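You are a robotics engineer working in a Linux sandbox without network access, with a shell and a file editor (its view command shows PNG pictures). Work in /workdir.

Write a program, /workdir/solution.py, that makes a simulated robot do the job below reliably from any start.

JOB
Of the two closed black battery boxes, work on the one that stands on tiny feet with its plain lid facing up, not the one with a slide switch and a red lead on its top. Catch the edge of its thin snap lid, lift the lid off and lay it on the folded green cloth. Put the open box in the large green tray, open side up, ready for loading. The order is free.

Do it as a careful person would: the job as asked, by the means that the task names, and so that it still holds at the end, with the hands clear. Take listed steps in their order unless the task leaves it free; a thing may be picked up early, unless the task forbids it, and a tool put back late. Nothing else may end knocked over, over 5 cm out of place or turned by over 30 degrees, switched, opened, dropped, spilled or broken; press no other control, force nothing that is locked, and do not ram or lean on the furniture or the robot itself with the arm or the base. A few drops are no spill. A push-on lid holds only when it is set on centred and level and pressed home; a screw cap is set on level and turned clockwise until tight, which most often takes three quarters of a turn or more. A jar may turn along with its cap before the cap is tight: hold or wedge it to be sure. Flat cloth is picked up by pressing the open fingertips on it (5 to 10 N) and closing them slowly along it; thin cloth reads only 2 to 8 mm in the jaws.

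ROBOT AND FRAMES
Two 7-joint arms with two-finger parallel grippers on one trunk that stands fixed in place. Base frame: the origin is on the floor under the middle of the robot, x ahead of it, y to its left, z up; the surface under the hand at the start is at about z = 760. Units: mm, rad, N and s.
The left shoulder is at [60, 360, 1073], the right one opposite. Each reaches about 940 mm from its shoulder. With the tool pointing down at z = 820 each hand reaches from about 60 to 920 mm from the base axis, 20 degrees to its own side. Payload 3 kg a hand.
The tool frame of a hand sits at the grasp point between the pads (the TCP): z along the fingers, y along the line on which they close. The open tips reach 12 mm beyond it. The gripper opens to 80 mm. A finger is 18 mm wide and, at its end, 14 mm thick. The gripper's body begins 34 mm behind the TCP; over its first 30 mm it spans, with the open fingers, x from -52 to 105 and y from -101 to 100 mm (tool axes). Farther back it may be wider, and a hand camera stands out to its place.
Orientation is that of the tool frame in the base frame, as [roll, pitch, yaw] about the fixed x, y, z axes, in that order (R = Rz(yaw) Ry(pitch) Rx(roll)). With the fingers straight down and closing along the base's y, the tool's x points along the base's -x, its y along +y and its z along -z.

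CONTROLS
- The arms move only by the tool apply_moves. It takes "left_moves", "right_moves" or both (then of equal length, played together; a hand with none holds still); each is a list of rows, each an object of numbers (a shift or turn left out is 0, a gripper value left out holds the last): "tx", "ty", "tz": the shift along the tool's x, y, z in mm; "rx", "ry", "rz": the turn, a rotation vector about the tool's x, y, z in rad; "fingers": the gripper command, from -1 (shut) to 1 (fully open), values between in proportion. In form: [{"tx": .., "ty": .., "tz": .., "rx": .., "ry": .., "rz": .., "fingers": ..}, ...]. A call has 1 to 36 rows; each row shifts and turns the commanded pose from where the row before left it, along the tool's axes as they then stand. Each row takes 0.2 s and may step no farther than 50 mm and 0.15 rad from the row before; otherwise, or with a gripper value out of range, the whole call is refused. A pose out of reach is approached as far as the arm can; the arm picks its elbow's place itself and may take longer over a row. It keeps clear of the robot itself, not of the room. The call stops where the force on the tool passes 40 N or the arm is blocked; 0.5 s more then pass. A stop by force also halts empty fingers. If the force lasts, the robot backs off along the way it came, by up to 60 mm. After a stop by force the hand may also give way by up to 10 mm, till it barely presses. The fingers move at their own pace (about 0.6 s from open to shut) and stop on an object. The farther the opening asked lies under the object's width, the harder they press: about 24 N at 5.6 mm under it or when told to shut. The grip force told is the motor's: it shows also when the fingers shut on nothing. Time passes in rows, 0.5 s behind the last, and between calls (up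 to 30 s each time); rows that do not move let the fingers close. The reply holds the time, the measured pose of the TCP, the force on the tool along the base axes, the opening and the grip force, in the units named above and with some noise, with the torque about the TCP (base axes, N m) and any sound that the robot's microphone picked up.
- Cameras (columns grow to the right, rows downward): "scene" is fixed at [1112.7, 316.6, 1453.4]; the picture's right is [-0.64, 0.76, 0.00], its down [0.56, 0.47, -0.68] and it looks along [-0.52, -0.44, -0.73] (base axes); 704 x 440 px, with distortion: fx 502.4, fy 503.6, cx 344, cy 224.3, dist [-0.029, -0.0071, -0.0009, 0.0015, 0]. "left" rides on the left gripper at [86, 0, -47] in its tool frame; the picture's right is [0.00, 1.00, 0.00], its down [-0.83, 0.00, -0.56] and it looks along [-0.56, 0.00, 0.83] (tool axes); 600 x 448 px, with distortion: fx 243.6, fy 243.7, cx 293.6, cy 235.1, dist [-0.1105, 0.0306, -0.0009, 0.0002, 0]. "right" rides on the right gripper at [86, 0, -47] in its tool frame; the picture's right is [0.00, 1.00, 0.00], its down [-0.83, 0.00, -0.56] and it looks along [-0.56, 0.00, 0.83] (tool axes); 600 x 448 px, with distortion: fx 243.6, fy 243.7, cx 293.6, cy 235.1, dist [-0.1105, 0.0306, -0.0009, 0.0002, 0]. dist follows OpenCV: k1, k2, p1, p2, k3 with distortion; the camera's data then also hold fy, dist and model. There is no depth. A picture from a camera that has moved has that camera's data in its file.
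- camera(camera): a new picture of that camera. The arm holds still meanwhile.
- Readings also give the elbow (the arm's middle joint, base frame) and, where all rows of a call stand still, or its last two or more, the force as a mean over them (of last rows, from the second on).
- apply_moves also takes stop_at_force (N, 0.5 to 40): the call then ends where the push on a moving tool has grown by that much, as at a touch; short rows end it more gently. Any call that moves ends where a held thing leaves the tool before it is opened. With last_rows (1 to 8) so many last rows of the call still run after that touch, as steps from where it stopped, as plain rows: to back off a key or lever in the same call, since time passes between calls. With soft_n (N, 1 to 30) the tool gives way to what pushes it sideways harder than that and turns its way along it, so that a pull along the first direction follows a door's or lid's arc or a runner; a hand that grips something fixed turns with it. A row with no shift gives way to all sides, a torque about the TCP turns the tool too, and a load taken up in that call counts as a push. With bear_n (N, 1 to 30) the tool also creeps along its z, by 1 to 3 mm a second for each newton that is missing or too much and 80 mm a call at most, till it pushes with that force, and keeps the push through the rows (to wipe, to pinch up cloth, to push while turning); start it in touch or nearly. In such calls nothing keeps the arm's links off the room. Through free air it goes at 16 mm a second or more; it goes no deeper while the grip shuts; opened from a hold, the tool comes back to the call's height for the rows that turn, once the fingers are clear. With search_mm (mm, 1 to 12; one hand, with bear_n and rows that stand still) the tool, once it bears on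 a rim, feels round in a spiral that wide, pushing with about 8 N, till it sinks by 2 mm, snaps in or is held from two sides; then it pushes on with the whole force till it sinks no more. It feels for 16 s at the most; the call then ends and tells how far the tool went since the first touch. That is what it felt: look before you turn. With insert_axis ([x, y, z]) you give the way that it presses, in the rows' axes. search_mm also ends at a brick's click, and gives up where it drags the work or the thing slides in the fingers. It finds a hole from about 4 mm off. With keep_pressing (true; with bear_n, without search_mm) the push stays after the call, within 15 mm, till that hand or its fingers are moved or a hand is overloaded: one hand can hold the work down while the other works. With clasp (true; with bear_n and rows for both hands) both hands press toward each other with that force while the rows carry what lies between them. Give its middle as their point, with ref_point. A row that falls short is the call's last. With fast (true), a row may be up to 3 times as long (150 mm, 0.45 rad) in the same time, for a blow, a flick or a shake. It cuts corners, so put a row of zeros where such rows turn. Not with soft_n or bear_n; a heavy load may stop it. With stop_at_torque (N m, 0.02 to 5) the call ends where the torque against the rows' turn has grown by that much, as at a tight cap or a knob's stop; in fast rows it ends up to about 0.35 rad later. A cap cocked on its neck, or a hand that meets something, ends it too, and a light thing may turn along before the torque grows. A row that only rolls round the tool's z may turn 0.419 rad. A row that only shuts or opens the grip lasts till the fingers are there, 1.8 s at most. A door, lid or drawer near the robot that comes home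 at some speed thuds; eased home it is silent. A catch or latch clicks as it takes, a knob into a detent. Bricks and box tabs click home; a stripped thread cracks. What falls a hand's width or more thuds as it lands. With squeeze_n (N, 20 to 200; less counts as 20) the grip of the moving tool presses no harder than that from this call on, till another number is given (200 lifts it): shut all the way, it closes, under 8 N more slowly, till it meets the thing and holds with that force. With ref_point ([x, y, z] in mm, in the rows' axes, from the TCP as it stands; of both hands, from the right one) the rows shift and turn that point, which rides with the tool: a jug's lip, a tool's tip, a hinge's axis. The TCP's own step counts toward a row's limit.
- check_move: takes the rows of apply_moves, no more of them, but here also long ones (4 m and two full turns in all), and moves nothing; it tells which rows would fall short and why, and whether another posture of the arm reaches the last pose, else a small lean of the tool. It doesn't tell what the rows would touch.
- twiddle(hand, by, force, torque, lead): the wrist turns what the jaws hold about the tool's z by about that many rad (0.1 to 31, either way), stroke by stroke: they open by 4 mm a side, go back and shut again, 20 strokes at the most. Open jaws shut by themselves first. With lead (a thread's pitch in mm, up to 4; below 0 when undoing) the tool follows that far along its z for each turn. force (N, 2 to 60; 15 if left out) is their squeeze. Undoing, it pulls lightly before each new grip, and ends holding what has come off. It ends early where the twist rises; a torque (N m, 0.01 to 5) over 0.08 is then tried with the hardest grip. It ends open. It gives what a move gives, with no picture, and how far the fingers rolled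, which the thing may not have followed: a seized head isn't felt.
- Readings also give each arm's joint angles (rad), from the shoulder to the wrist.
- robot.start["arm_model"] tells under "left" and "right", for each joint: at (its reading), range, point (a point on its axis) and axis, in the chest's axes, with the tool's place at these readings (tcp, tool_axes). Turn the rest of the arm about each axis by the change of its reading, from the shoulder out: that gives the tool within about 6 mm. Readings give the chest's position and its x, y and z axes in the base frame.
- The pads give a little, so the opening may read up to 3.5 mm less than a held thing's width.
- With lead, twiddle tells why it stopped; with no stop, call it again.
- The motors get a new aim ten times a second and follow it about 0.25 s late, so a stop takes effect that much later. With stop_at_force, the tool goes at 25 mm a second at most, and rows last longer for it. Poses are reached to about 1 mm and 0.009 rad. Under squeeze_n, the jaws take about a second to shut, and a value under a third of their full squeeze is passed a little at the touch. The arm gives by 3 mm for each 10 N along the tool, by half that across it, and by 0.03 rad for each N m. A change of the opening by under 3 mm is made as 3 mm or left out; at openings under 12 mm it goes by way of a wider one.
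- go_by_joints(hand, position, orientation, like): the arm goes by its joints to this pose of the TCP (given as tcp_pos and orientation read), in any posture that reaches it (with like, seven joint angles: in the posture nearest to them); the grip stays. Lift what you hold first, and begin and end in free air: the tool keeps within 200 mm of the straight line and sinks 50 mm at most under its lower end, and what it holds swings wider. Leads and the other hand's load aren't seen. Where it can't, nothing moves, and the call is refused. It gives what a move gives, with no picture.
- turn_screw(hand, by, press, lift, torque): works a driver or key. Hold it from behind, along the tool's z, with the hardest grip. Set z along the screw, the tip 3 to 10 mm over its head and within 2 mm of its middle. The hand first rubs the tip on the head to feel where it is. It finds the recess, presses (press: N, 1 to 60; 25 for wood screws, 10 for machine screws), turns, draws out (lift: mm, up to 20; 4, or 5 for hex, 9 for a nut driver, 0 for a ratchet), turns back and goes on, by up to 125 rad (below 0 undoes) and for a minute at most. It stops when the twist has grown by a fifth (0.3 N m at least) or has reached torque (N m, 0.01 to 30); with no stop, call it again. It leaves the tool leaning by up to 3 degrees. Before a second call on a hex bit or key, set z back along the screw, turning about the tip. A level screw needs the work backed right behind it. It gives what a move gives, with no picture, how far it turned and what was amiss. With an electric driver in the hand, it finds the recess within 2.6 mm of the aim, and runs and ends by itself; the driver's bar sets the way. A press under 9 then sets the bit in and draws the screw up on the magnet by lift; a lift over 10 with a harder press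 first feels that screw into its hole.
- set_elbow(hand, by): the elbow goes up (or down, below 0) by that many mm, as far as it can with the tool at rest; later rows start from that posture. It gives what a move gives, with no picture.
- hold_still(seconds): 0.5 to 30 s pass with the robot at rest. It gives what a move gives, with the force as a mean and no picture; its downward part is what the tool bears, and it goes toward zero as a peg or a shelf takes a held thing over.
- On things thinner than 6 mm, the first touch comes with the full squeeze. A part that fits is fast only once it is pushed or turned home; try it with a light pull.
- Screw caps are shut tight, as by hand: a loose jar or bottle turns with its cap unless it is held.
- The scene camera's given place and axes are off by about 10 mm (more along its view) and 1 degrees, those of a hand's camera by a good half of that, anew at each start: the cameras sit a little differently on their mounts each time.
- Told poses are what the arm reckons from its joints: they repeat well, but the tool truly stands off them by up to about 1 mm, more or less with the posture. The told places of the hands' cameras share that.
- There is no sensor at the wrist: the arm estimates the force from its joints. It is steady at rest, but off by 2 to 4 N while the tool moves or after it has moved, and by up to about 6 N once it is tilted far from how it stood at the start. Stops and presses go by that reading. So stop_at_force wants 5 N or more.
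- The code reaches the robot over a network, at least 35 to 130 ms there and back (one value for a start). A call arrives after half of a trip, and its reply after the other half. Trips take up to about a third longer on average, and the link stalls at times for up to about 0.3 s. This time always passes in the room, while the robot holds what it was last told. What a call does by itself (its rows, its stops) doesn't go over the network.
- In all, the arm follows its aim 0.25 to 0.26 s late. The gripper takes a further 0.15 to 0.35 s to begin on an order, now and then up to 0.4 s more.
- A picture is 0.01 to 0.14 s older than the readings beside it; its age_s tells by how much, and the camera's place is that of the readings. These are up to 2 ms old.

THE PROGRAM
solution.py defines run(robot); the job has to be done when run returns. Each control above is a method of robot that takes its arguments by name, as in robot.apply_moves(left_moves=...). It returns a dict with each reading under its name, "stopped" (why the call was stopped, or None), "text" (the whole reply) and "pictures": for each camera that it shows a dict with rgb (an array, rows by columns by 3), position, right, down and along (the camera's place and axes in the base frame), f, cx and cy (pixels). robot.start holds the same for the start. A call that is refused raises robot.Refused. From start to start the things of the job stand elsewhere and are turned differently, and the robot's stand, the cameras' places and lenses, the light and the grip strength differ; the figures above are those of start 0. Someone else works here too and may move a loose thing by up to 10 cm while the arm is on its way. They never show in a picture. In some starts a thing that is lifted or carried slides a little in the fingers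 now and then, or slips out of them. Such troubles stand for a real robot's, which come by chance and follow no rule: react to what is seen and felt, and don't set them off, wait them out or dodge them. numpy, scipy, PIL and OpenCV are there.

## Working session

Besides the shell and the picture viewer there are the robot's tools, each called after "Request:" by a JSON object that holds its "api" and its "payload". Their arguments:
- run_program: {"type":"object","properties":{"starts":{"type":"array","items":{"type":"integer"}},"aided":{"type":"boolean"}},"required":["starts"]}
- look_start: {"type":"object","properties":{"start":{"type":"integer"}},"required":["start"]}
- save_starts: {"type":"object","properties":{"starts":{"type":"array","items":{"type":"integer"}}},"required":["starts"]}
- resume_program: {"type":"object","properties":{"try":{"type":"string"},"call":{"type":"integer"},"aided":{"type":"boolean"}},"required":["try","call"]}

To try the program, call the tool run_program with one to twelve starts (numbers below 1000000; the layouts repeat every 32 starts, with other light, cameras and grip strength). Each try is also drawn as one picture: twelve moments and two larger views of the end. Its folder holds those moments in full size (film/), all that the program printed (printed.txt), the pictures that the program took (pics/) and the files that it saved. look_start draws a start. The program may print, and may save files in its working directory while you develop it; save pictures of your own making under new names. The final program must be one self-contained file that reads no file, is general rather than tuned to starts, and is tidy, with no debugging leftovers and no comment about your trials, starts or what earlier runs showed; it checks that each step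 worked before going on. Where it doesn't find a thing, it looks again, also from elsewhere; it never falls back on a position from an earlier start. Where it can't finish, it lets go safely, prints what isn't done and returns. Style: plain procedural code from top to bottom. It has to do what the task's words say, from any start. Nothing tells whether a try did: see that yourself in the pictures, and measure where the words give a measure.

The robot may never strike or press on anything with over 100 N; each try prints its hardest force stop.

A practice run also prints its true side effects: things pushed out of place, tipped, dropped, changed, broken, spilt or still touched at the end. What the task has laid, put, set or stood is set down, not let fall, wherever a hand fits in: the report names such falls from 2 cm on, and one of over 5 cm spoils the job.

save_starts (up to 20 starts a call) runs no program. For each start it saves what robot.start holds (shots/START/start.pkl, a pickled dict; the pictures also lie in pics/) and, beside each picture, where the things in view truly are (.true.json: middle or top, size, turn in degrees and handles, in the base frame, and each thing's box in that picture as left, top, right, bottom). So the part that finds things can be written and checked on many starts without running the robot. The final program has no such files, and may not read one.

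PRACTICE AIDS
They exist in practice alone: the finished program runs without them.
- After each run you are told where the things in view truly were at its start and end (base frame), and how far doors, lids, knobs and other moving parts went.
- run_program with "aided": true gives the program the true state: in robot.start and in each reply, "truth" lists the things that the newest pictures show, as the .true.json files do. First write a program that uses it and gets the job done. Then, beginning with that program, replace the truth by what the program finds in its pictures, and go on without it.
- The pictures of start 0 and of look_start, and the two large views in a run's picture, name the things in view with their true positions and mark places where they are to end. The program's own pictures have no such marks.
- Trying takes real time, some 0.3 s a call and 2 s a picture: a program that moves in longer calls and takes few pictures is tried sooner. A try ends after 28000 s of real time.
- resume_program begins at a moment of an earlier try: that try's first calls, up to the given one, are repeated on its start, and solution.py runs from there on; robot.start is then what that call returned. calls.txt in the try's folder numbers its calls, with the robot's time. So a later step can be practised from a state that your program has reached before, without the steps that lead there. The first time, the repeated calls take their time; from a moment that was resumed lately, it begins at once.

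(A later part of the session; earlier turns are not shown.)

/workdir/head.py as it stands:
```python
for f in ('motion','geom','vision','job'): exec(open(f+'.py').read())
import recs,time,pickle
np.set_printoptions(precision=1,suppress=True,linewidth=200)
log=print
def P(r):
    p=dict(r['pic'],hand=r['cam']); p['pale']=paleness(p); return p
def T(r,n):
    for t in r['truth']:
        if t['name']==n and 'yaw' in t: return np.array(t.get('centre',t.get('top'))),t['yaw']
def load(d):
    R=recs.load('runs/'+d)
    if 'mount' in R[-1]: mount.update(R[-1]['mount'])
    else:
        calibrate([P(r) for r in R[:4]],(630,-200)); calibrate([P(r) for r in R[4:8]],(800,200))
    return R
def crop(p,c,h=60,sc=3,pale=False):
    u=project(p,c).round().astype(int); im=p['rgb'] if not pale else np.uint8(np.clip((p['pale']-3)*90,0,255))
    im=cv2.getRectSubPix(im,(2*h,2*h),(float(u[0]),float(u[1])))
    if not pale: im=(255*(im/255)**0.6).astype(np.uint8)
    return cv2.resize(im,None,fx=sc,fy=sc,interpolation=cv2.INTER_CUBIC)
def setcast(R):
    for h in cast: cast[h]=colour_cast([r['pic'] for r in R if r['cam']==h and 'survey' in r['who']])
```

```bash
cd /workdir && sed -n 1,420p job.py
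```

```text
def apart(a, b):
    return np.hypot(a[0] - b[0], a[1] - b[1])


def overreach(hand, place, turn):
    """How far beyond the arm's length the wrist would have to go."""
    along, out = axes(*turn)[:, 2], heading(bearing(hand, place))
    out = out - (out @ along) * along
    return np.linalg.norm(place - 207 * along - 88 * out / np.linalg.norm(out) - SHOULDER[hand]) - 712


def reachable(hand, place, turn):
    """That place, or the nearest one toward the shoulder at which the arm is not fully stretched."""
    place = np.array(place, float)
    while overreach(hand, place, turn) > -3:
        place -= 3 * heading(bearing(hand, place))
    return place


def rise(robot, hand):
    here = tool(hand)[0]
    if here[2] < CLEAR_Z - 3:
        move(robot, hand, [*here[:2], CLEAR_Z], step=15)


def travel(robot, hand, place, turn, gap=None):
    """Takes an empty hand over the top of everything to a place, with the other hand out of its way."""
    other = OTHER[hand]
    if apart(tool(other)[0], place) < 330 and apart(tool(other)[0], REST[other]) > 20:
        rest(robot, other)
    rise(robot, hand)
    if not move(robot, hand, place, turn, gap):
        rise(robot, hand)
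        move(robot, hand, place, turn, gap)


def rest(robot, hand):
    rise(robot, hand)
    move(robot, hand, REST[hand], VIEW_TURN[hand])


def look(robot, hand):
    note(robot.camera(camera=hand))
    pic = dict(now["pictures"][hand], hand=hand)
    pic["pale"] = paleness(pic)
    return pic


def view(robot, hand, target, height, turn=None, aside=0.0):
    """Takes a picture of target from that height over the table, or from as near as the arm gets."""
    turn = VIEW_TURN[hand] if turn is None else turn
    back = height * np.tan(CAMERA_TILT + turn[1] - np.radians(10))
    eye = [*target[:2], TABLE_Z + height] - back * heading(turn[0]) + aside * heading(turn[0] + np.pi / 2)
    travel(robot, hand, reachable(hand, eye - axes(*turn) @ CAMERA, turn), turn)
    return look(robot, hand)


def hand_for(point):
    left, right = (apart(point, SHOULDER[hand]) for hand in ("left", "right"))
    return "right" if right < max(left, min(770, left + 150)) else "left"


def survey(robot, hand):
    """Looks over the table from several sides and calibrates the place and the colours of the hand's camera."""
    pics = []
    for shift in (0, 60):
        pics += [view(robot, hand, (x + shift, y + shift), height, np.radians(turn)) for x, y, height, *turn in SURVEY[hand]]
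        if calibrate(pics, np.mean(SURVEY[hand], 0)[:2] + [40, 40]) > 100:
            cast[hand] = colour_cast(pics)
            return pics
    raise RuntimeError(f"the {hand} camera could not be calibrated")


def locate_green(robot, kind, pics, near):
    """Finds the tray or the cloth in pics, or else by looking from other places."""
    for spot in [near, *LOOKOUTS, None]:
        found = find_green(pics, kind, near)
        if 0.1 < found["share"] < 0.6:
            found = find_green([view(robot, hand_for(found["at"]), found["at"], 290)], kind, found["at"])
        if found["share"] > 0.45:
            places[kind] = found
            return
        if spot is not None:
            pics, near = [view(robot, hand_for(spot), spot, 290)], spot
    raise RuntimeError(f"the green {kind} was not found")


def follow_green(pic, kind):
    """Brings the place of the tray or the cloth up to date; tells whether it is still where it was."""
    old, found = places[kind], find_green([pic], kind, places[kind]["at"], 260)
    if found["share"] > 0.05:
        places[kind] = found
    return found["share"] > 0.1 and apart(found["at"], old["at"]) < 15


def inside(points, at, yaw, size, margin):
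    """Which of the points lie within a rectangle that is grown by margin."""
    local = (np.asarray(points)[..., :2] - at[:2]) @ Rotation.from_euler("z", yaw).as_matrix()[:2, :2]
    return (np.abs(local) < np.array(size[:2]) / 2 + margin).all(-1)


def within(kind, points, margin):
    return inside(points, places[kind]["at"], places[kind]["yaw"], GREEN_SIZE[kind], margin)


def lies_on(kind, pose):
    """Whether the box or the lid lies level and wholly in the tray or on the cloth."""
    return within(kind, face_points(pose, CORNERS), -2).all() and np.hypot(*pose[4:6]) < np.radians(10) and pose[2] < RIM_Z


def ground(points, box=None):
    """How high the table, the tray, the cloth and the box stand at points."""
    z = np.where(within("tray", points, -7), TABLE_Z + 2, np.where(within("tray", points, 3), RIM_Z, TABLE_Z))
    z = np.maximum(z, within("cloth", points, 10) * (TABLE_Z + 20))
    return z if box is None else np.maximum(z, inside(points, box, box[3], BOX, 1.5) * box[2])


def clutter(pose, shift, box=None):
    """The mean height of what would surround the box or the lid after that shift."""
    around = np.dstack(np.meshgrid(np.linspace(-1.5, 1.5, 25), np.linspace(-2.6, 2.6, 21)))
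    return ground(face_points(pose, around) + shift, box).mean()


def foreign(point):
    """Whether one of the other black things stood there at the start."""
    return any(apart(point, other) < 30 for other in places["others"])


def inspect(robot, near, least=0.6):
    """Looks closely at a place from two sides. Lists what may be the box or its lid as (upper face, pose), nearest first."""
    pics = [view(robot, hand_for(near), near, 175, aside=aside) for aside in (-55, 55)]
    guesses = [guess for pic in pics for z in (20, 3) for guess in dark_rectangles(pic, near, TABLE_Z + z, 180)]
    guesses += [guess + [0, 0, 14, 0, 0, 0, -14] for guess in guesses if guess[2] > TABLE_Z + 10]
    things = []
    for pose, share in sorted((fit_face(pics, guess, FREE_FIT) for guess in guesses), key=lambda fit: -fit[1]):
        narrow, new = pose[6] < BOX[1] - 7, all(apart(pose, other) > 15 for _, other in things)
        if share > least + 0.2 * narrow and -4 < pose[2] - TABLE_Z < 45 and new and not foreign(pose):
            reds, patterns, switches = np.transpose([face_marks(pic, pose) for pic in pics])
            face = "underside" if min(patterns) > 0.05 and np.mean(switches) > 0.22 else "plain"
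            face = "side" if narrow else "hollow" if min(patterns) > 0.13 else face
            log("  thing", face, np.round(pose[:3], 1), np.round(np.degrees(pose[3:6]), 1), round(share, 2), round(min(reds), 2), round(min(patterns), 3), round(np.mean(switches), 2))
            if min(reds) < 0.22 or within("tray", pose, 0):
                things.append((face, pose))
    return sorted(things, key=lambda thing: apart(thing[1], near))


def sightings(robot, near):
    """Yields what is seen at near, then wherever else something black shows around it, and last any vaguer outline at near."""
    yield inspect(robot, near)
    for aside in (0, -150, 150):
        for spot in dark_rectangles(view(robot, hand_for(near), near, 260, aside=aside), near, TABLE_Z + 12, 240)[:4]:
            if not foreign(spot):
                yield [(face, pose) for face, pose in inspect(robot, spot) if apart(pose, spot) < 50]
    yield [(face, pose) for face, pose in inspect(robot, near, 0.45) if apart(pose, near) < 50]


def seek_box(robot):
    """Finds the box. Gives the face that it turns up, and the pose of that face."""
    for things in sightings(robot, places["box"]):
        for face, pose in sorted(things, key=lambda thing: thing[0] == "plain"):
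            if face_points(pose, CORNERS)[:, 2].min() > TABLE_Z + 10 + 18 * within("cloth", pose, 0):
                places["box"] = pose
                places["lead"] += wrap(pose[3] - places["lead"], np.pi)
                return face, pose
        if "lid" in places and any(apart(pose, places["box"]) < 60 for _, pose in things):
            return "hollow", places["box"]
    raise RuntimeError("the battery box was not found")


def seek_lid(robot, box):
    """Finds the lid once it is off the box. Gives the pose of its top, or None."""
    for things in sightings(robot, places.setdefault("lid", box)):
        for face, pose in things:
            if apart(pose, box) > 15 and face != "side" and (face == "plain" or apart(pose, places["lid"]) < 100):
                places["lid"] = pose
                return pose
    return None


def pick_out_box(robot, pics, near):
    """Tells the box with the plain lid from the other black things, and keeps the places of them all."""
    plain, dark = [], []
    for spot in [*LOOKOUTS, None]:
        for pic in pics:
            for guess in dark_rectangles(pic, near, TABLE_Z + 20, 280):
                pose, share = fit_face([pic], guess, LEVEL_FIT)
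                red, pattern, _ = face_marks(pic, pose)
                dark.append(pose)
                if share > 0.6 and red < 0.15 and pattern < 0.1:
                    plain.append((red + pattern - share / 10, pose))
        if plain:
            places["box"] = min(plain, key=lambda item: item[0])[1]
            places["others"] = [pose for pose in dark if apart(pose, places["box"]) > 50]
            return
        if spot is not None:
            pics, near = [view(robot, hand_for(spot), spot, 220)], spot
    raise RuntimeError("the battery box with the plain lid was not found")


def grip_yaw(hand, point, yaw):
    """That yaw or its opposite: the left camera goes on the far side of the fingers, the right one on the near side."""
    middle = bearing(hand, point) + np.radians(-147 if hand == "left" else -10)
    return middle + wrap(yaw - middle, np.pi)


def finger_room(pose, ends, box=None):
    """How far below a face the fingertips can get when they close on these two points of its border."""
    first, second = face_points(pose, ends)
    way = np.arctan2(*(second - first)[1::-1])
    finger = np.array([[*(edge + sign * out * heading(way) + side * heading(way + np.pi / 2))[:2], up]
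                       for edge, sign in ((first, -1), (second, 1)) for out, up in FINGER_SHAPE for side in (-10, 0, 10)])
    return min(first[2], second[2]) - (ground(finger, box) - finger[:, 2]).max()


def best_grip(pose, box):
    """The pair of points on the lid's border that the fingers can best get down to, and a score for it."""
    found = []
    for ends in EDGE_GRIPS:
        first, second = face_points(pose, ends)
        flaws = abs(second[2] - first[2]) / 3 + np.abs(np.sum(ends, 0)).sum() + apart(first, second) / 70
        found.append((first, second, min(finger_room(pose, ends, box), 5) - flaws))
    return max(found, key=lambda grip: grip[2])


def hover(robot, hand, pose, offset, turn, gap):
    """Brings the open hand over the box and looks again. Gives its pose, or None if it seems to have been moved."""
    travel(robot, hand, pose[:3] + offset, turn, gap)
    fresh, share = fit_face([look(robot, hand)], pose, LEVEL_FIT)
    log("  hover", np.round(fresh[:3], 1), np.round(np.degrees(fresh[3:6]), 1), round(share, 2))
    if share > 0.55 and apart(fresh, pose) < 6:
        return fresh
    confirmed = "doubted" in places and apart(pose, places["doubted"]) < 4
    places["doubted"] = pose
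    return pose if confirmed else None


def holding(hand):
    """Whether the jaws are pressed onto something."""
    return now[hand + "_finger_gap"] > 0.6 and now[hand + "_gripper_force"] > 5


def dark_reach(pic):
    """How many pixels the held thing covers in front of the fingers, lengthwise and across, thin leads left out."""
    smooth, middle = cv2.medianBlur(np.uint8(np.clip(35 * pic["pale"], 0, 255)), 15) / 35, round(pic["cx"])
    bands = (smooth[285:140:-1, middle - 25:middle + 26].T, smooth[285:300, middle:middle + 120], smooth[285:300, middle:middle - 120:-1])
    strips = [np.median(band, 0) for band in bands]
    ahead, right, left = (np.argmax(strip > (strip[:15].mean() + np.percentile(strip, 85)) / 2 + 0.1) for strip in strips)
    return ahead, right + left


def face_width(pic, pose):
    """How many pixels wide the face should be just in front of the fingers."""
    flanks = project(pic, face_points(pose, np.dstack(np.meshgrid(np.linspace(-1, 1, 200), [-1, 1]))))
    return np.ptp([flank[np.abs(flank[:, 1] - 292).argmin(), 0] for flank in flanks])


def lower(robot, hand, z):
    """Lowers the hand gently until it touches, which is expected with the TCP at z. Gives the height reached."""
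    (x, y, _), turn = tool(hand)
    move(robot, hand, [x, y, z + 10], turn, step=5, stop_at_force=8)
    for _ in range(2):
        if tool(hand)[0][2] > z + 3:
            move(robot, hand, [x, y, z - 6], turn, step=1.5, stop_at_force=5)
    return tool(hand)[0][2]


def let_go(robot, hand):
    """Opens the jaws a little, since even shut ones may hold the thin lead, and takes the hand up."""
    fingers(robot, hand, min(now[hand + "_finger_gap"] + 10, 80))
    rise(robot, hand)


def set_down(robot, hand, below=20.0):
    """Lowers the held thing, which reaches that far below the TCP, till it rests, and lets go. Tells whether it was still held."""
    if holding(hand):
        lower(robot, hand, TABLE_Z + below + 20 * within("cloth", tool(hand)[0], 0))
    held = holding(hand)
    let_go(robot, hand)
    return held


def carry(robot, hand, kind, offset, turn):
    """Carries the held thing over the tray or the cloth, following it if it was moved. Tells whether it arrived."""
    first = places[kind]["at"]
    for _ in range(3):
        wanted = [*places[kind]["at"], 0] + offset
        goal = reachable(hand, wanted, turn)
        if apart(goal, wanted) > 30 or apart(places[kind]["at"], first) > 140:
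            return False
        if not (move(robot, hand, goal, turn, step=25) and holding(hand)):
            return False
        if follow_green(look(robot, hand), kind):
            return True
    return False


def bring_aside(robot, hand):
    """Takes the held thing to the table beside the tray, where both hands reach."""
    rise(robot, hand)
    spot = [*places["tray"]["at"], tool(hand)[0][2]] - 185 * heading(bearing("left", places["tray"]["at"]) - 0.4)
    return move(robot, hand, spot, step=20)


def come_down_on(robot, hand, spot, yaw, gap, roll=0.0):
    """Lowers the fingertips onto a spot, or as far as they get. Gives the hand's turn and the TCP's height."""
    turn = (grip_yaw(hand, spot, yaw), 0, roll)
    if overreach(hand, spot + [0, 0, TIP], turn) > 0:
        turn = (turn[0], LEAN if hand == "left" else -LEAN / 2, roll)
    travel(robot, hand, [*spot[:2], CLEAR_Z], turn, gap)
    return turn, lower(robot, hand, spot[2] + TIP)


def draw_clear(robot, hand, pose, box=None):
    """Draws the box or the loose lid under one fingertip to where it has more room. In the tray, the other finger props the wall behind."""
    tray = places["tray"]
    quarter = min(range(4), key=lambda k: clutter(pose, 35 * heading(tray["yaw"] + k * np.pi / 2), box))
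    way = tray["yaw"] + quarter * np.pi / 2
    frame = np.array([heading(way), heading(way + np.pi / 2)])
    spot, opening, advance = pose[:3] - 8 * frame[0], 0, 35
    if within("tray", pose, 0):
        room = np.roll(GREEN_SIZE["tray"][:2], quarter) / 2 - [28, 18]
        local = frame[:, :2] @ (spot[:2] - tray["at"])
        spot += (np.clip(local, -room, room) - local) @ frame
        slack = max(local[0] + room[0], 0)
        opening = min(slack + advance, 75)
        advance = max(opening - slack, 0)
    sign = np.sin(way - grip_yaw(hand, spot, way + np.pi / 2))
    log("  draw", np.round(spot, 1), round(np.degrees(way)), opening, advance)
    _, z = come_down_on(robot, hand, spot, way + np.pi / 2, 3, 0.1 * sign)
    if z < spot[2] + TIP + 9:
        rows = [{"ty": sign * (advance - opening / 2) / 12, "fingers": (3 + opening * i / 12) / 40 - 1} for i in range(1, 13)]
        play(robot, hand, rows + [{}, {}], bear_n=4)
    if holding(hand):
        fingers(robot, hand, max(now[hand + "_finger_gap"] - 6, 0))
    rise(robot, hand)
    return pose + [*(advance * frame[0]), 0, 0, 0, 0]


def stand_in_tray(robot, hand, pitch):
    """Lays the plug of the box's hanging lead in one end of the tray and draws the box to the other."""
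    flipped = np.cos(tool(hand)[1][0] - places["lead"]) < 0
    toward = bearing("left", places["tray"]["at"]) + np.radians(10) if hand == "left" else np.radians(25) - np.pi * flipped
    along = toward + wrap(places["tray"]["yaw"] - toward, np.pi)
    lead = along - np.radians(15)
    if hand == "left":
        lead = np.clip(lead, toward - np.radians(60), toward + np.radians(30))
    turn = (lead + np.pi * (flipped or hand == "left"), pitch)
    shift = BOX_GRIP[hand][0] * heading(turn[0])
    start = 70 * heading(along) + 15 * heading(along + np.pi / 2) - 36 * heading(lead) + shift
    places["lead"] = lead
    if not carry(robot, hand, "tray", start + [0, 0, HOP_Z], turn):
        return False
    along += wrap(places["tray"]["yaw"] - along, np.pi)
    goal = places["tray"]["at"] + (shift - 40 * heading(along) - 8 * heading(lead))[:2]
    for spot in np.linspace(tool(hand)[0][:2], goal, 10):
        if tool(hand)[0][2] > CLEAR_Z + 3 and not move(robot, hand, [*spot, CLEAR_Z], turn, step=15):
            return False
    return move(robot, hand, [*goal, TABLE_Z + 42], turn, step=15) and within("tray", tool(hand)[0], -30)


def turn_over(robot, giver, pitch):
    """Passes the box between the hands, held level and face to face, so that it ends the other way up. Gives the hand that has it."""
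    taker, facing = OTHER[giver], {"left": np.pi, "right": 0.0}
    pitches = {giver: pitch, taker: BOX_GRIP[taker][1]}
    level = {hand: (facing[hand] - pitches[hand], 0.0, -np.pi / 2) for hand in facing}
    away = {hand: heading(facing[hand] - np.pi / 2) for hand in facing}
    grip = {hand: MEETING + BOX_GRIP[hand][0] * heading(facing[hand]) + (BOX[2] / 2 + 1) * away[hand] for hand in facing}
    places["lead"] = facing[giver] + np.pi * (np.cos(tool(giver)[1][0] - places["lead"]) < 0)
    rest(robot, taker)
    route = [(giver, 0, (facing[giver], 0), None), (giver, 0, level[giver], None), (taker, 200, (facing[taker], 0), 54),
             (taker, 200, level[taker], 54), (taker, 35, level[taker], 54)]
    if all(move(robot, hand, grip[hand] + far * away[hand], turn, gap, 25) and holding(giver) for hand, far, turn, gap in route):
        if move(robot, taker, grip[taker], level[taker], step=5, stop_at_force=10):
            fingers(robot, taker, 0, squeeze_n=200)
    passed = holding(taker) and abs(now[taker + "_finger_gap"] - BOX[1]) < 4
    keeper, free = (taker, giver) if passed else (giver, taker)
    fingers(robot, free, 54)
    move(robot, free, tool(free)[0] + 200 * away[free], step=20)
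    move(robot, free, tool(free)[0], (facing[free], 0))
    rest(robot, free)
    for lean in (0, pitches[keeper]):
        move(robot, keeper, grip[keeper], (facing[keeper], lean))
    return keeper, pitches[keeper]


def grip_box(robot, hand, pose):
    """Grips the box by its long sides. Gives the pitch at which the hand holds it level, or None."""
    yaw, (shift, lean) = grip_yaw(hand, pose, pose[3]), BOX_GRIP[hand]
    share = shift * np.cos(yaw - pose[3]) / (BOX[0] / 2)
    if finger_room(pose, [[share, -1], [share, 1]]) < 4:
        places["box"] = draw_clear(robot, hand, pose)
        return None
    slope, gap = np.arcsin(face_axes(pose)[:, 2] @ heading(yaw)), pose[6] + 10 + 20 * abs(pose[5])
    pitch = np.clip(np.clip(lean + slope, *PITCHES) - slope, *PITCHES)
    pitch = pitch if overreach(hand, pose[:3], (yaw, pitch)) < 0 else lean
    offset = shift * heading(yaw) - BOX[2] / 2 * face_axes(pose)[:, 2] + [0, 0, BOX[2] / 2 + 1]
    pose = hover(robot, hand, pose, offset + [0, 0, 40 if hand == "left" else 65], (yaw, pitch), gap)
    if pose is None:
        return None
    turn, grip = (grip_yaw(hand, pose, pose[3]), pitch), pose[:3] + offset
    for wider in (0, 16):
        move(robot, hand, grip + [0, 0, 30], turn, step=15)
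        if wider:
            fingers(robot, hand, gap + wider)
        if move(robot, hand, grip, turn, step=6, stop_at_force=8) or tool(hand)[0][2] < grip[2] + 6:
            fingers(robot, hand, 0, squeeze_n=200)
            if holding(hand) and now[hand + "_finger_gap"] > pose[6] - 6:
                return np.clip(pitch + slope, *PITCHES)
            let_go(robot, hand)
            break
    rise(robot, hand)
    return None


def hoist(robot, hand, pose, pitch):
    """Takes the gripped box away from its neighbours and up till its lead hangs free. Ends early if it slides or is lost."""
    (x, y, z), (yaw, _, _) = tool(hand)
    above, side = np.array([x, y, max(LOW_Z, z + 35)]), heading(yaw + np.pi / 2)
```

```bash
cd /workdir && sed -n 417,640p job.py; cat dbg.py build.sh; cat res.py; cat ed.py; cat sum.sh lg.sh
```

```text
def hoist(robot, hand, pose, pitch):
    """Takes the gripped box away from its neighbours and up till its lead hangs free. Ends early if it slides or is lost."""
    (x, y, z), (yaw, _, _) = tool(hand)
    above, side = np.array([x, y, max(LOW_Z, z + 35)]), heading(yaw + np.pi / 2)
    side *= np.sign(side[:2] @ (places["tray"]["at"] - above[:2]))
    stops = [above + far * side for far in (110, 80, 50) if apart(above, places["tray"]["at"]) > 200]
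    stops = [above, *[stop for stop in stops if not within("tray", stop, 50)][:1]]
    width = face_width(look(robot, hand), pose)
    for stop, step in zip([*stops, [*stops[-1][:2], HOP_Z]], (10, 20, 25)):
        if not (move(robot, hand, stop, (yaw, pitch), step=step) and holding(hand)):
            return False
        seen = dark_reach(look(robot, hand))[1]
        log("  width", round(width), seen)
        if now["regrips"] < 3 and seen < 0.93 * width:
            now["regrips"] += 1
            return False
    return True


def move_box(robot, face, pose):
    """Stands the box in the tray, underside down. Tells whether it was held till it stood there."""
    hand, arrived = hand_for(pose), False
    pitch = grip_box(robot, hand, pose)
    if pitch is None:
        return False
    if hoist(robot, hand, pose, pitch):
        if face == "underside":
            hand, pitch = turn_over(robot, hand, pitch)
        arrived = holding(hand) and stand_in_tray(robot, hand, pitch)
        if holding(hand) and not arrived:
            bring_aside(robot, hand)
    places["box"] = np.array([*tool(hand)[0][:2], TABLE_Z + BOX[2], tool(hand)[1][0], 0, 0, BOX[1]])
    return set_down(robot, hand, 34 if face == "side" else 20) and arrived


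def underside_way(robot, pose):
    """Looks at both flanks of the box that lies on its side. Gives the direction in which the one with the switch faces."""
    yaw, unlike = grip_yaw("right", pose, pose[3]), {}
    for way in (-1, 1):
        pic = view(robot, "right", pose, 170, (yaw, VIEW_TURN["right"][1]), 110 * way)
        middle = pose[:3] + way * pose[6] / 2 * heading(yaw + np.pi / 2) - [0, 0, 12]
        marks = face_marks(pic, np.array([*middle, yaw, 0, np.pi / 2, BOX[1] - 3]))
        log("  flank", way, *[round(float(m), 3) for m in marks])
        unlike[way] = np.abs(np.log(np.maximum(marks[1:], 0.01) / [0.08, 0.3])).sum()
    return yaw + min(unlike, key=unlike.get) * np.pi / 2


def tip_over(robot, pose):
    """Takes the box that lies on its side by its ends, tilts it past its balance toward its underside, and lets it settle."""
    hand, way = "right", underside_way(robot, pose)
    yaw = grip_yaw(hand, pose, way)
    first, last = np.radians(-8 + np.array([23, -23]) * np.cos(yaw - way))
    grip = pose[:3] - 7 * axes(yaw, first)[:, 2]
    edge = pose[:3] + pose[6] / 2 * heading(way) - [0, 0, BOX[1]]
    tilted = edge - 20 * heading(way) + axes(yaw, last) @ axes(yaw, first).T @ (grip - edge)
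    travel(robot, hand, grip + [0, 0, 40], (yaw, first), 80)
    if move(robot, hand, grip, (yaw, first), step=5, stop_at_force=6):
        fingers(robot, hand, 0, squeeze_n=20)
        if holding(hand) and move(robot, hand, grip + [0, 0, 10], (yaw, first), step=5):
            move(robot, hand, tilted + [0, 0, 10], (yaw, last), step=4)
            move(robot, hand, tilted + [0, 0, 1], (yaw, last), step=2, stop_at_force=5)
    let_go(robot, hand)


def settle(robot, hand, place, turn):
    """Brings the TCP's height to within about a tenth of a millimetre."""
    move(robot, hand, place, turn, step=3)
    for _ in range(10):
        here, lean = tool(hand)
        if abs(here[2] - place[2]) < 0.11:
            return
        move(robot, hand, here + 0.7 * (place - here), lean + 0.5 * wrap(np.array([*turn, 0]) - lean))


def feel_top(robot, hand, pose, turn):
    """Touches the lid's top with the fingertips close together. Gives the TCP's height there, or None if it is amiss."""
    x, y, top = pose[:3]
    move(robot, hand, [x, y, top + TIP + 9], turn, gap=15, step=15)
    for _ in range(2):
        if tool(hand)[0][2] > top + TIP + 3:
            move(robot, hand, [x, y, top + TIP - 6], turn, step=0.6, stop_at_force=5)
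    if not now["stopped"] or abs(tool(hand)[0][2] - TIP - top) > 5:
        return None
    for push in (4,) if now["unsnapped"] else (12, 4):
        play(robot, hand, [{}] * 8, bear_n=push)
    return tool(hand)[0][2]


def lift_lid(robot, pose):
    """Catches the lid's edges at the seam with the fingertips and lifts it off. Tells whether the hand has it."""
    hand = "right"
    pose = hover(robot, hand, pose, [0, 0, 68], (grip_yaw(hand, pose, pose[3]), 0), 42)
    if pose is None:
        return False
    turn, (x, y) = (grip_yaw(hand, pose, pose[3]), 0), pose[:2]
    touch = feel_top(robot, hand, pose, turn)
    if touch is None:
        rise(robot, hand)
        return False
    move(robot, hand, [x, y, touch + 6], turn)
    seam, loose = list(SEAM_DEPTHS), list(LOOSE_DEPTHS)
    while seam and (loose or not now["unsnapped"]):
        depth = (loose if now["unsnapped"] else seam).pop(0)
        fingers(robot, hand, 42)
        settle(robot, hand, np.array([x, y, touch - depth]), turn)
        fingers(robot, hand, 0, squeeze_n=200)
        log("  pinch", round(touch, 1), depth, round(touch - tool(hand)[0][2], 2), now["right_finger_gap"], now["unsnapped"])
        if now["right_finger_gap"] < BOX[1] - 4:
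            break
        if now["unsnapped"] or not seam:
            before = dark_reach(look(robot, hand))[0]
            if not (move(robot, hand, [x, y, LID_Z], turn, step=4) and holding(hand)):
                break
            change = dark_reach(look(robot, hand))[0] - before
            log("  lift", before, change, now["right_finger_gap"])
            if abs(change) > 12:
                return True
            if not move(robot, hand, [x, y, touch - depth + 0.5], turn, step=2, stop_at_force=8):
                break
    let_go(robot, hand)
    return False


def pick_lid(robot, hand, pose, box):
    """Takes up the loose lid by two edges where the fingers have room. Tells whether the hand has it."""
    first, second, score = best_grip(pose, box)
    middle, yaw = (first + second) / 2, np.arctan2(*(second - first)[1::-1]) + np.pi / 2
    log("  plan", round(score, 1), np.round(middle, 1), round(np.degrees(yaw)), round(apart(first, second)))
    if score > -4:
        turn, z = come_down_on(robot, hand, middle, yaw, min(apart(first, second) + 10, 80))
    if score <= -4 or z > middle[2] + TIP + 2:
        places["lid"] = draw_clear(robot, hand, pose, box)
        return False
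    if now["stopped"] and z > TABLE_Z + TIP + 10 and apart(middle, box) < 60:
        settle(robot, hand, np.array([*middle[:2], z + 0.6]), turn[:2])
    fingers(robot, hand, 0, squeeze_n=20)
    log("  picked", round(z - TIP - middle[2], 1), now[hand + "_finger_gap"])
    lowest = min(face_points(pose, CORNERS)[:, 2].min(), z - TIP)
    if holding(hand):
        move(robot, hand, [*middle[:2], z + RIM_Z + 14 - lowest], turn, step=5)
    if not holding(hand):
        let_go(robot, hand)
    return holding(hand)


def lay_lid(robot, hand):
    """Lays the held lid in the middle of the cloth; the left hand lays it where the right one can take it."""
    (_, _, z), turn = tool(hand)
    arrived = False
    for _ in range(2):
        if holding(hand) and not arrived:
            on_edge = now[hand + "_finger_gap"] < 10
            height = np.array([0, 0, max(z, RIM_Z + TIP + 14) + 35 * on_edge])
            if height[2] > tool(hand)[0][2] + 3:
                move(robot, hand, [*tool(hand)[0][:2], height[2]], turn, step=10)
            arrived = carry(robot, hand, "cloth", height, turn) if hand == "right" else bring_aside(robot, hand)
    places["lid"] = tool(hand)[0]
    set_down(robot, hand, TIP)


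def prepare(robot):
    """Calibrates both hand cameras and finds the tray, the cloth and the box."""
    pics = survey(robot, "right")
    locate_green(robot, "tray", pics, (620, -150))
    locate_green(robot, "cloth", pics, (620, -330))
    rest(robot, "right")
    pick_out_box(robot, survey(robot, "left"), LOOKOUTS[0])
    places["lead"] = 0.0
    log("  mount", *[np.round(mount[h] * [1, 1, 1, 57, 57, 57], 1) for h in mount], places["tray"]["at"], places["cloth"]["at"], places["box"], len(places["others"]))


def work(robot):
    """Looks at how things stand and does the next step, until the box is open in the tray and the lid on the cloth."""
    stood, misses = False, 0
    for _ in range(ROUNDS):
        face, box = seek_box(robot)
        if apart(box, places["tray"]["at"]) < 200:
            locate_green(robot, "tray", [view(robot, "right", places["tray"]["at"], 260)], places["tray"]["at"])
        lid = seek_lid(robot, box) if face == "hollow" or apart(places.get("lid", box), box) > 150 else None
        if lid is not None:
            face = "underside" if face == "plain" else face
            locate_green(robot, "cloth", [view(robot, "right", places["cloth"]["at"], 260)], places["cloth"]["at"])
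            done["the lid lies on the cloth"] = lies_on("cloth", lid)
        done["the open box stands in the tray"] = face == "hollow" and stood and lies_on("tray", box)
        roomy = stood and within("tray", face_points(box, np.multiply(CORNERS, [0.5, 76 / box[6]])), -3).all()
        if lid is not None and not lies_on("cloth", lid):
            if pick_lid(robot, hand_for(lid), lid, box):
                lay_lid(robot, hand_for(lid))
        elif done["the open box stands in the tray"]:
            return
        elif face == "side" and roomy and within("tray", face_points(box, np.multiply(CORNERS, [1, 4.6])), -5).all():
            tip_over(robot, box)
        elif face != "plain" or not (roomy and lies_on("tray", box)) or misses == 3:
            stood, misses = move_box(robot, face, box), 0
        elif lift_lid(robot, box):
            lay_lid(robot, "right")
        else:
            misses += 1


def run(robot):
    now.update(robot.start, unsnapped=False, regrips=0)
    done.update({"the lid lies on the cloth": False, "the open box stands in the tray": False})
    try:
        prepare(robot)
        work(robot)
    except (RuntimeError, robot.Refused) as trouble:
        print("Stopped:", trouble)
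    for hand in ("left", "right"):
        set_down(robot, hand)
        rest(robot, hand)
    for goal, reached in done.items():
        print("Done:" if reached else "NOT done:", goal)


import pickle as _pk
_run = run
np.set_printoptions(precision=1, suppress=True, linewidth=300)
_recs = []
def log(*a):
    open('log.txt', 'a').write(' '.join(str(x) for x in a) + '\n')
class _Spy:
    def __init__(s, r):
        s.r = r; s.start = r.start; s.Refused = r.Refused; s.n = 0
    def __getattr__(s, name):
        def f(**kw):
            out = getattr(s.r, name)(**kw)
            if name != 'check_move': s.n += 1
            import sys
            fr = sys._getframe(1); who = []
            while fr and fr.f_code.co_name != 'run':
                if fr.f_code.co_name not in ('play', 'move'): who.append(fr.f_code.co_name)
                fr = fr.f_back
            who = '/'.join(who[::-1]).replace('work/', '').replace('/look', '').replace('/view', '')
            if name == 'camera':
                c = kw['camera']; p = out['pictures'][c]
                k = len(_recs)
                tr = [t for t in out.get('truth', []) if any(w in t['name'] for w in ('footed', 'cloth', 'kit tray', 'flat battery box', 'lead'))]
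                _recs.append(dict(call=s.n, cam=c, who=who, truth=tr, mount=dict(mount), places=dict(places), pic={a: b for a, b in p.items() if a != 'rgb'}, jpg=cv2.imencode('.png', p['rgb'])[1],
                                  read={a: b for a, b in out.items() if a not in ('pictures', 'truth', 'text')}))
                _pk.dump(_recs[-1], open(f'rec{k:03d}.pkl', 'wb'))
                log(s.n, 'PIC', k, c[0], who, *[(t['name'][15:], [int(v) for v in t['centre']], int(t['yaw']), t['tilt']) for t in tr if 'footed battery' in t['name'] and 'yaw' in t])
            elif name == 'apply_moves':
                h = 'left' if 'left_moves' in kw else 'right'
                log(s.n, h[0], who, out['clock'], out[h + '_tcp_pos'], out[h + '_orientation'], out[h + '_force'], 'g', out[h + '_finger_gap'], out[h + '_gripper_force'],
                    (out['stopped'] or '').split('):')[-1][:45], *[l for l in out['text'].split('\n') if l.startswith('heard')])
            return out
        return f
def run(robot):
    import builtins
    globals()['print'] = lambda *a: (builtins.print(*a), log('PRINT', *a))
    _run(_Spy(robot))
cat motion.py geom.py vision.py job.py dbg.py > solution.py; python3 -c "import ast;ast.parse(open('solution.py').read())"
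# res.py RUN CALL [xfile]: build solution.py that resumes work() with the state recorded before CALL
import sys,recs,pickle,base64,subprocess
d,c=sys.argv[1],int(sys.argv[2])
R=recs.load('runs/'+d)
r=[r for r in R if r['call']<=c][-1]
s=base64.b64encode(pickle.dumps((r['mount'],r['places'],{h:__import__('head').colour_cast([q['pic'] for q in R if q['cam']==h and 'survey' in q['who']]) for h in ('left','right')}))).decode()
UNS=not __import__("os").environ.get("SNAP")
x=f'''
def prepare(robot):
    import pickle,base64
    m,p,c=pickle.loads(base64.b64decode("{s}"))
    mount.update(m); cast.update(c); places.update(p); now.update(unsnapped={UNS})
    play(robot,'right',[{{}}])
'''+''.join(open(f).read() for f in sys.argv[3:])
open('/tmp/xr.py','w').write(x); subprocess.run(['bash','mkx.sh','/tmp/xr.py'])
s=open('job.py').read()
def sub(a,b):
    global s
    assert s.count(a)==1,(a,s.count(a))
    s=s.replace(a,b)
def fun(name,text):
    global s
    a=s.index('def '+name+'('); b=s.find('\n\n\ndef ',a); b=len(s)-1 if b<0 else b
    s=s[:a]+text.strip('\n')+s[b:]
def save(): open('job.py','w').write(s)
#!/bin/bash
# one line per start of a run: sequence of actions + sounds
for d in runs/$1_start*; do echo "${d:5}: $(python3 - $d <<'P'
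import sys,re
out=[];last=None
for l in open(sys.argv[1]+'/log.txt'):
    m=re.match(r'(\d+) [lr] (\S+)',l)
    if m:
        a=[w for w in m[2].split('/') if w in("move_box","lift_lid",'lay_lid','pick_lid','draw_lid','tip_over','turn_over','shift_box','bring_aside','seek_box','seek_lid')]
        a=a[-1] if a else last
        if a!=last and not (a or '').startswith('seek'): out.append(f'{a}@{m[1]}')
        last=a
        if 'left the' in l or 'leaves' in l or 'slip' in l: out.append('LOST@'+m[1]+'z'+l.split(']')[0].split()[-1])
        if 'heard' in l: out.append('('+l.split('heard:')[1].strip()+')')
    elif l.startswith('  pinch'): out.append('p'+l.split()[2])
    elif l.startswith('PRINT'): out.append(l[6:24].strip())
    elif l.startswith('RES'): out.append('\n  '+l.strip())
print(' '.join(out))
P
)"; done
#!/bin/bash
# ./lg.sh RUNDIR FROMCALL NLINES : compact log
sed -n "/^$2 /,\$p" runs/$1/log.txt | grep -vE '^[0-9]+ [lr] \S*(travel|settle) ' | sed -E 's/the force on the tool changed by as much as/TOUCH/; s/, /,/g; s/seek_(box|lid)\/sightings\///; s/^([0-9]+ [lr] \S+) [0-9.]+ /\1 /; s/ +/ /g; s/PIC [0-9]+ //; s/\(.box lid.,/(lid/; s/\(.box.,/(box/' | awk '!/ inspect /||(n++%2==0)' | cut -c1-150 | head -${3:-60}
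```

```bash
cd /workdir; ls; ls runs 2>/dev/null | tail -30
```

```text
aided.py
bak
brief.sh
build.sh
dbg.py
e1.py
e2.py
e3.py
e4.py
e5.py
ed.py
geom.py
head.py
job.py
last.sh
lg.sh
lib.py
logs.sh
mk.sh
mkx.sh
mont.py
motion.py
mounts011.pkl
pics
recs.py
res.py
runs
sheet6.py
shots
solution.py
start0
sum.sh
t_108.py
t_cal.py
t_cast.py
t_col.py
t_find.py
t_hold.py
t_hold2.py
t_open.py
t_ov.py
t_pick.py
t_st.py
t_sw.py
t_vis.py
t_wb.py
t_wb2.py
t_wb3.py
t_wb4.py
top.py
truth.py
vision.py
x1.py
x10.py
x11.py
x2.py
x3.py
x4.py
x5.py
x6.py
x7.py
x8.py
x9.py
053_start112
053_start96
053_start98
054_start108
055_start0
056_start0
057_start113
057_start114
057_start115
057_start116
057_start117
057_start118
057_start119
057_start120
057_start121
057_start122
057_start123
057_start124
058_start108
058_start11
058_start112
058_start12
058_start124
058_start13
058_start16
058_start20
058_start31
058_start43
058_start45
058_start60
```

```bash
cd /workdir && ./sum.sh 058 | grep start20; grep -nE "draw|plan|picked|thing" runs/058_start20/log.txt | grep -v "^[0-9]*:[0-9]* " | head -70; cat top.py; cat x9.py
```

```text
058_start20: move_box@23 (pop) (snap) lift_lid@50 p2.1 (pop) p1.9 lay_lid@73 LOST@73z830.9 pick_lid@88 pick_lid@106 pick_lid@123 pick_lid@140 pick_lid@158 pick_lid@175 move_box@186 move_box@197 turn_over@207 move_box@221 move_box@243 LOST@249z821.4 move_box@264 turn_over@274 move_box@288 pick_lid@310 pick_lid@327 pick_lid@345 pick_lid@362 pick_lid@379 pick_lid@396 lay_lid@401 Done: the lid lies Done: the open box
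import sys
exec(open('head.py').read())
ims=[];L=[]
for a in sys.argv[2:]:
    d,_,sel=a.partition(':')
    R=load(d)
    I=[r for r in R if r['cam']=='right' and 'inspect' in r['who']][::2]
    for k in (map(int,sel.split(',')) if sel else [0]):
        if k>=len(I): continue
        r=I[k]; p=P(r); c=r['places']['tray']['at']
        im=sample(p,p['rgb'],grid(c,770,125,1.0))[0][::-1,::-1]
        ims.append((255*(im/255)**0.7).astype(np.uint8)); L.append(f"{d[9:]} c{r['call']}")
recs.sheet(ims,int(sys.argv[1]),labels=L)
ROUNDS=8
```

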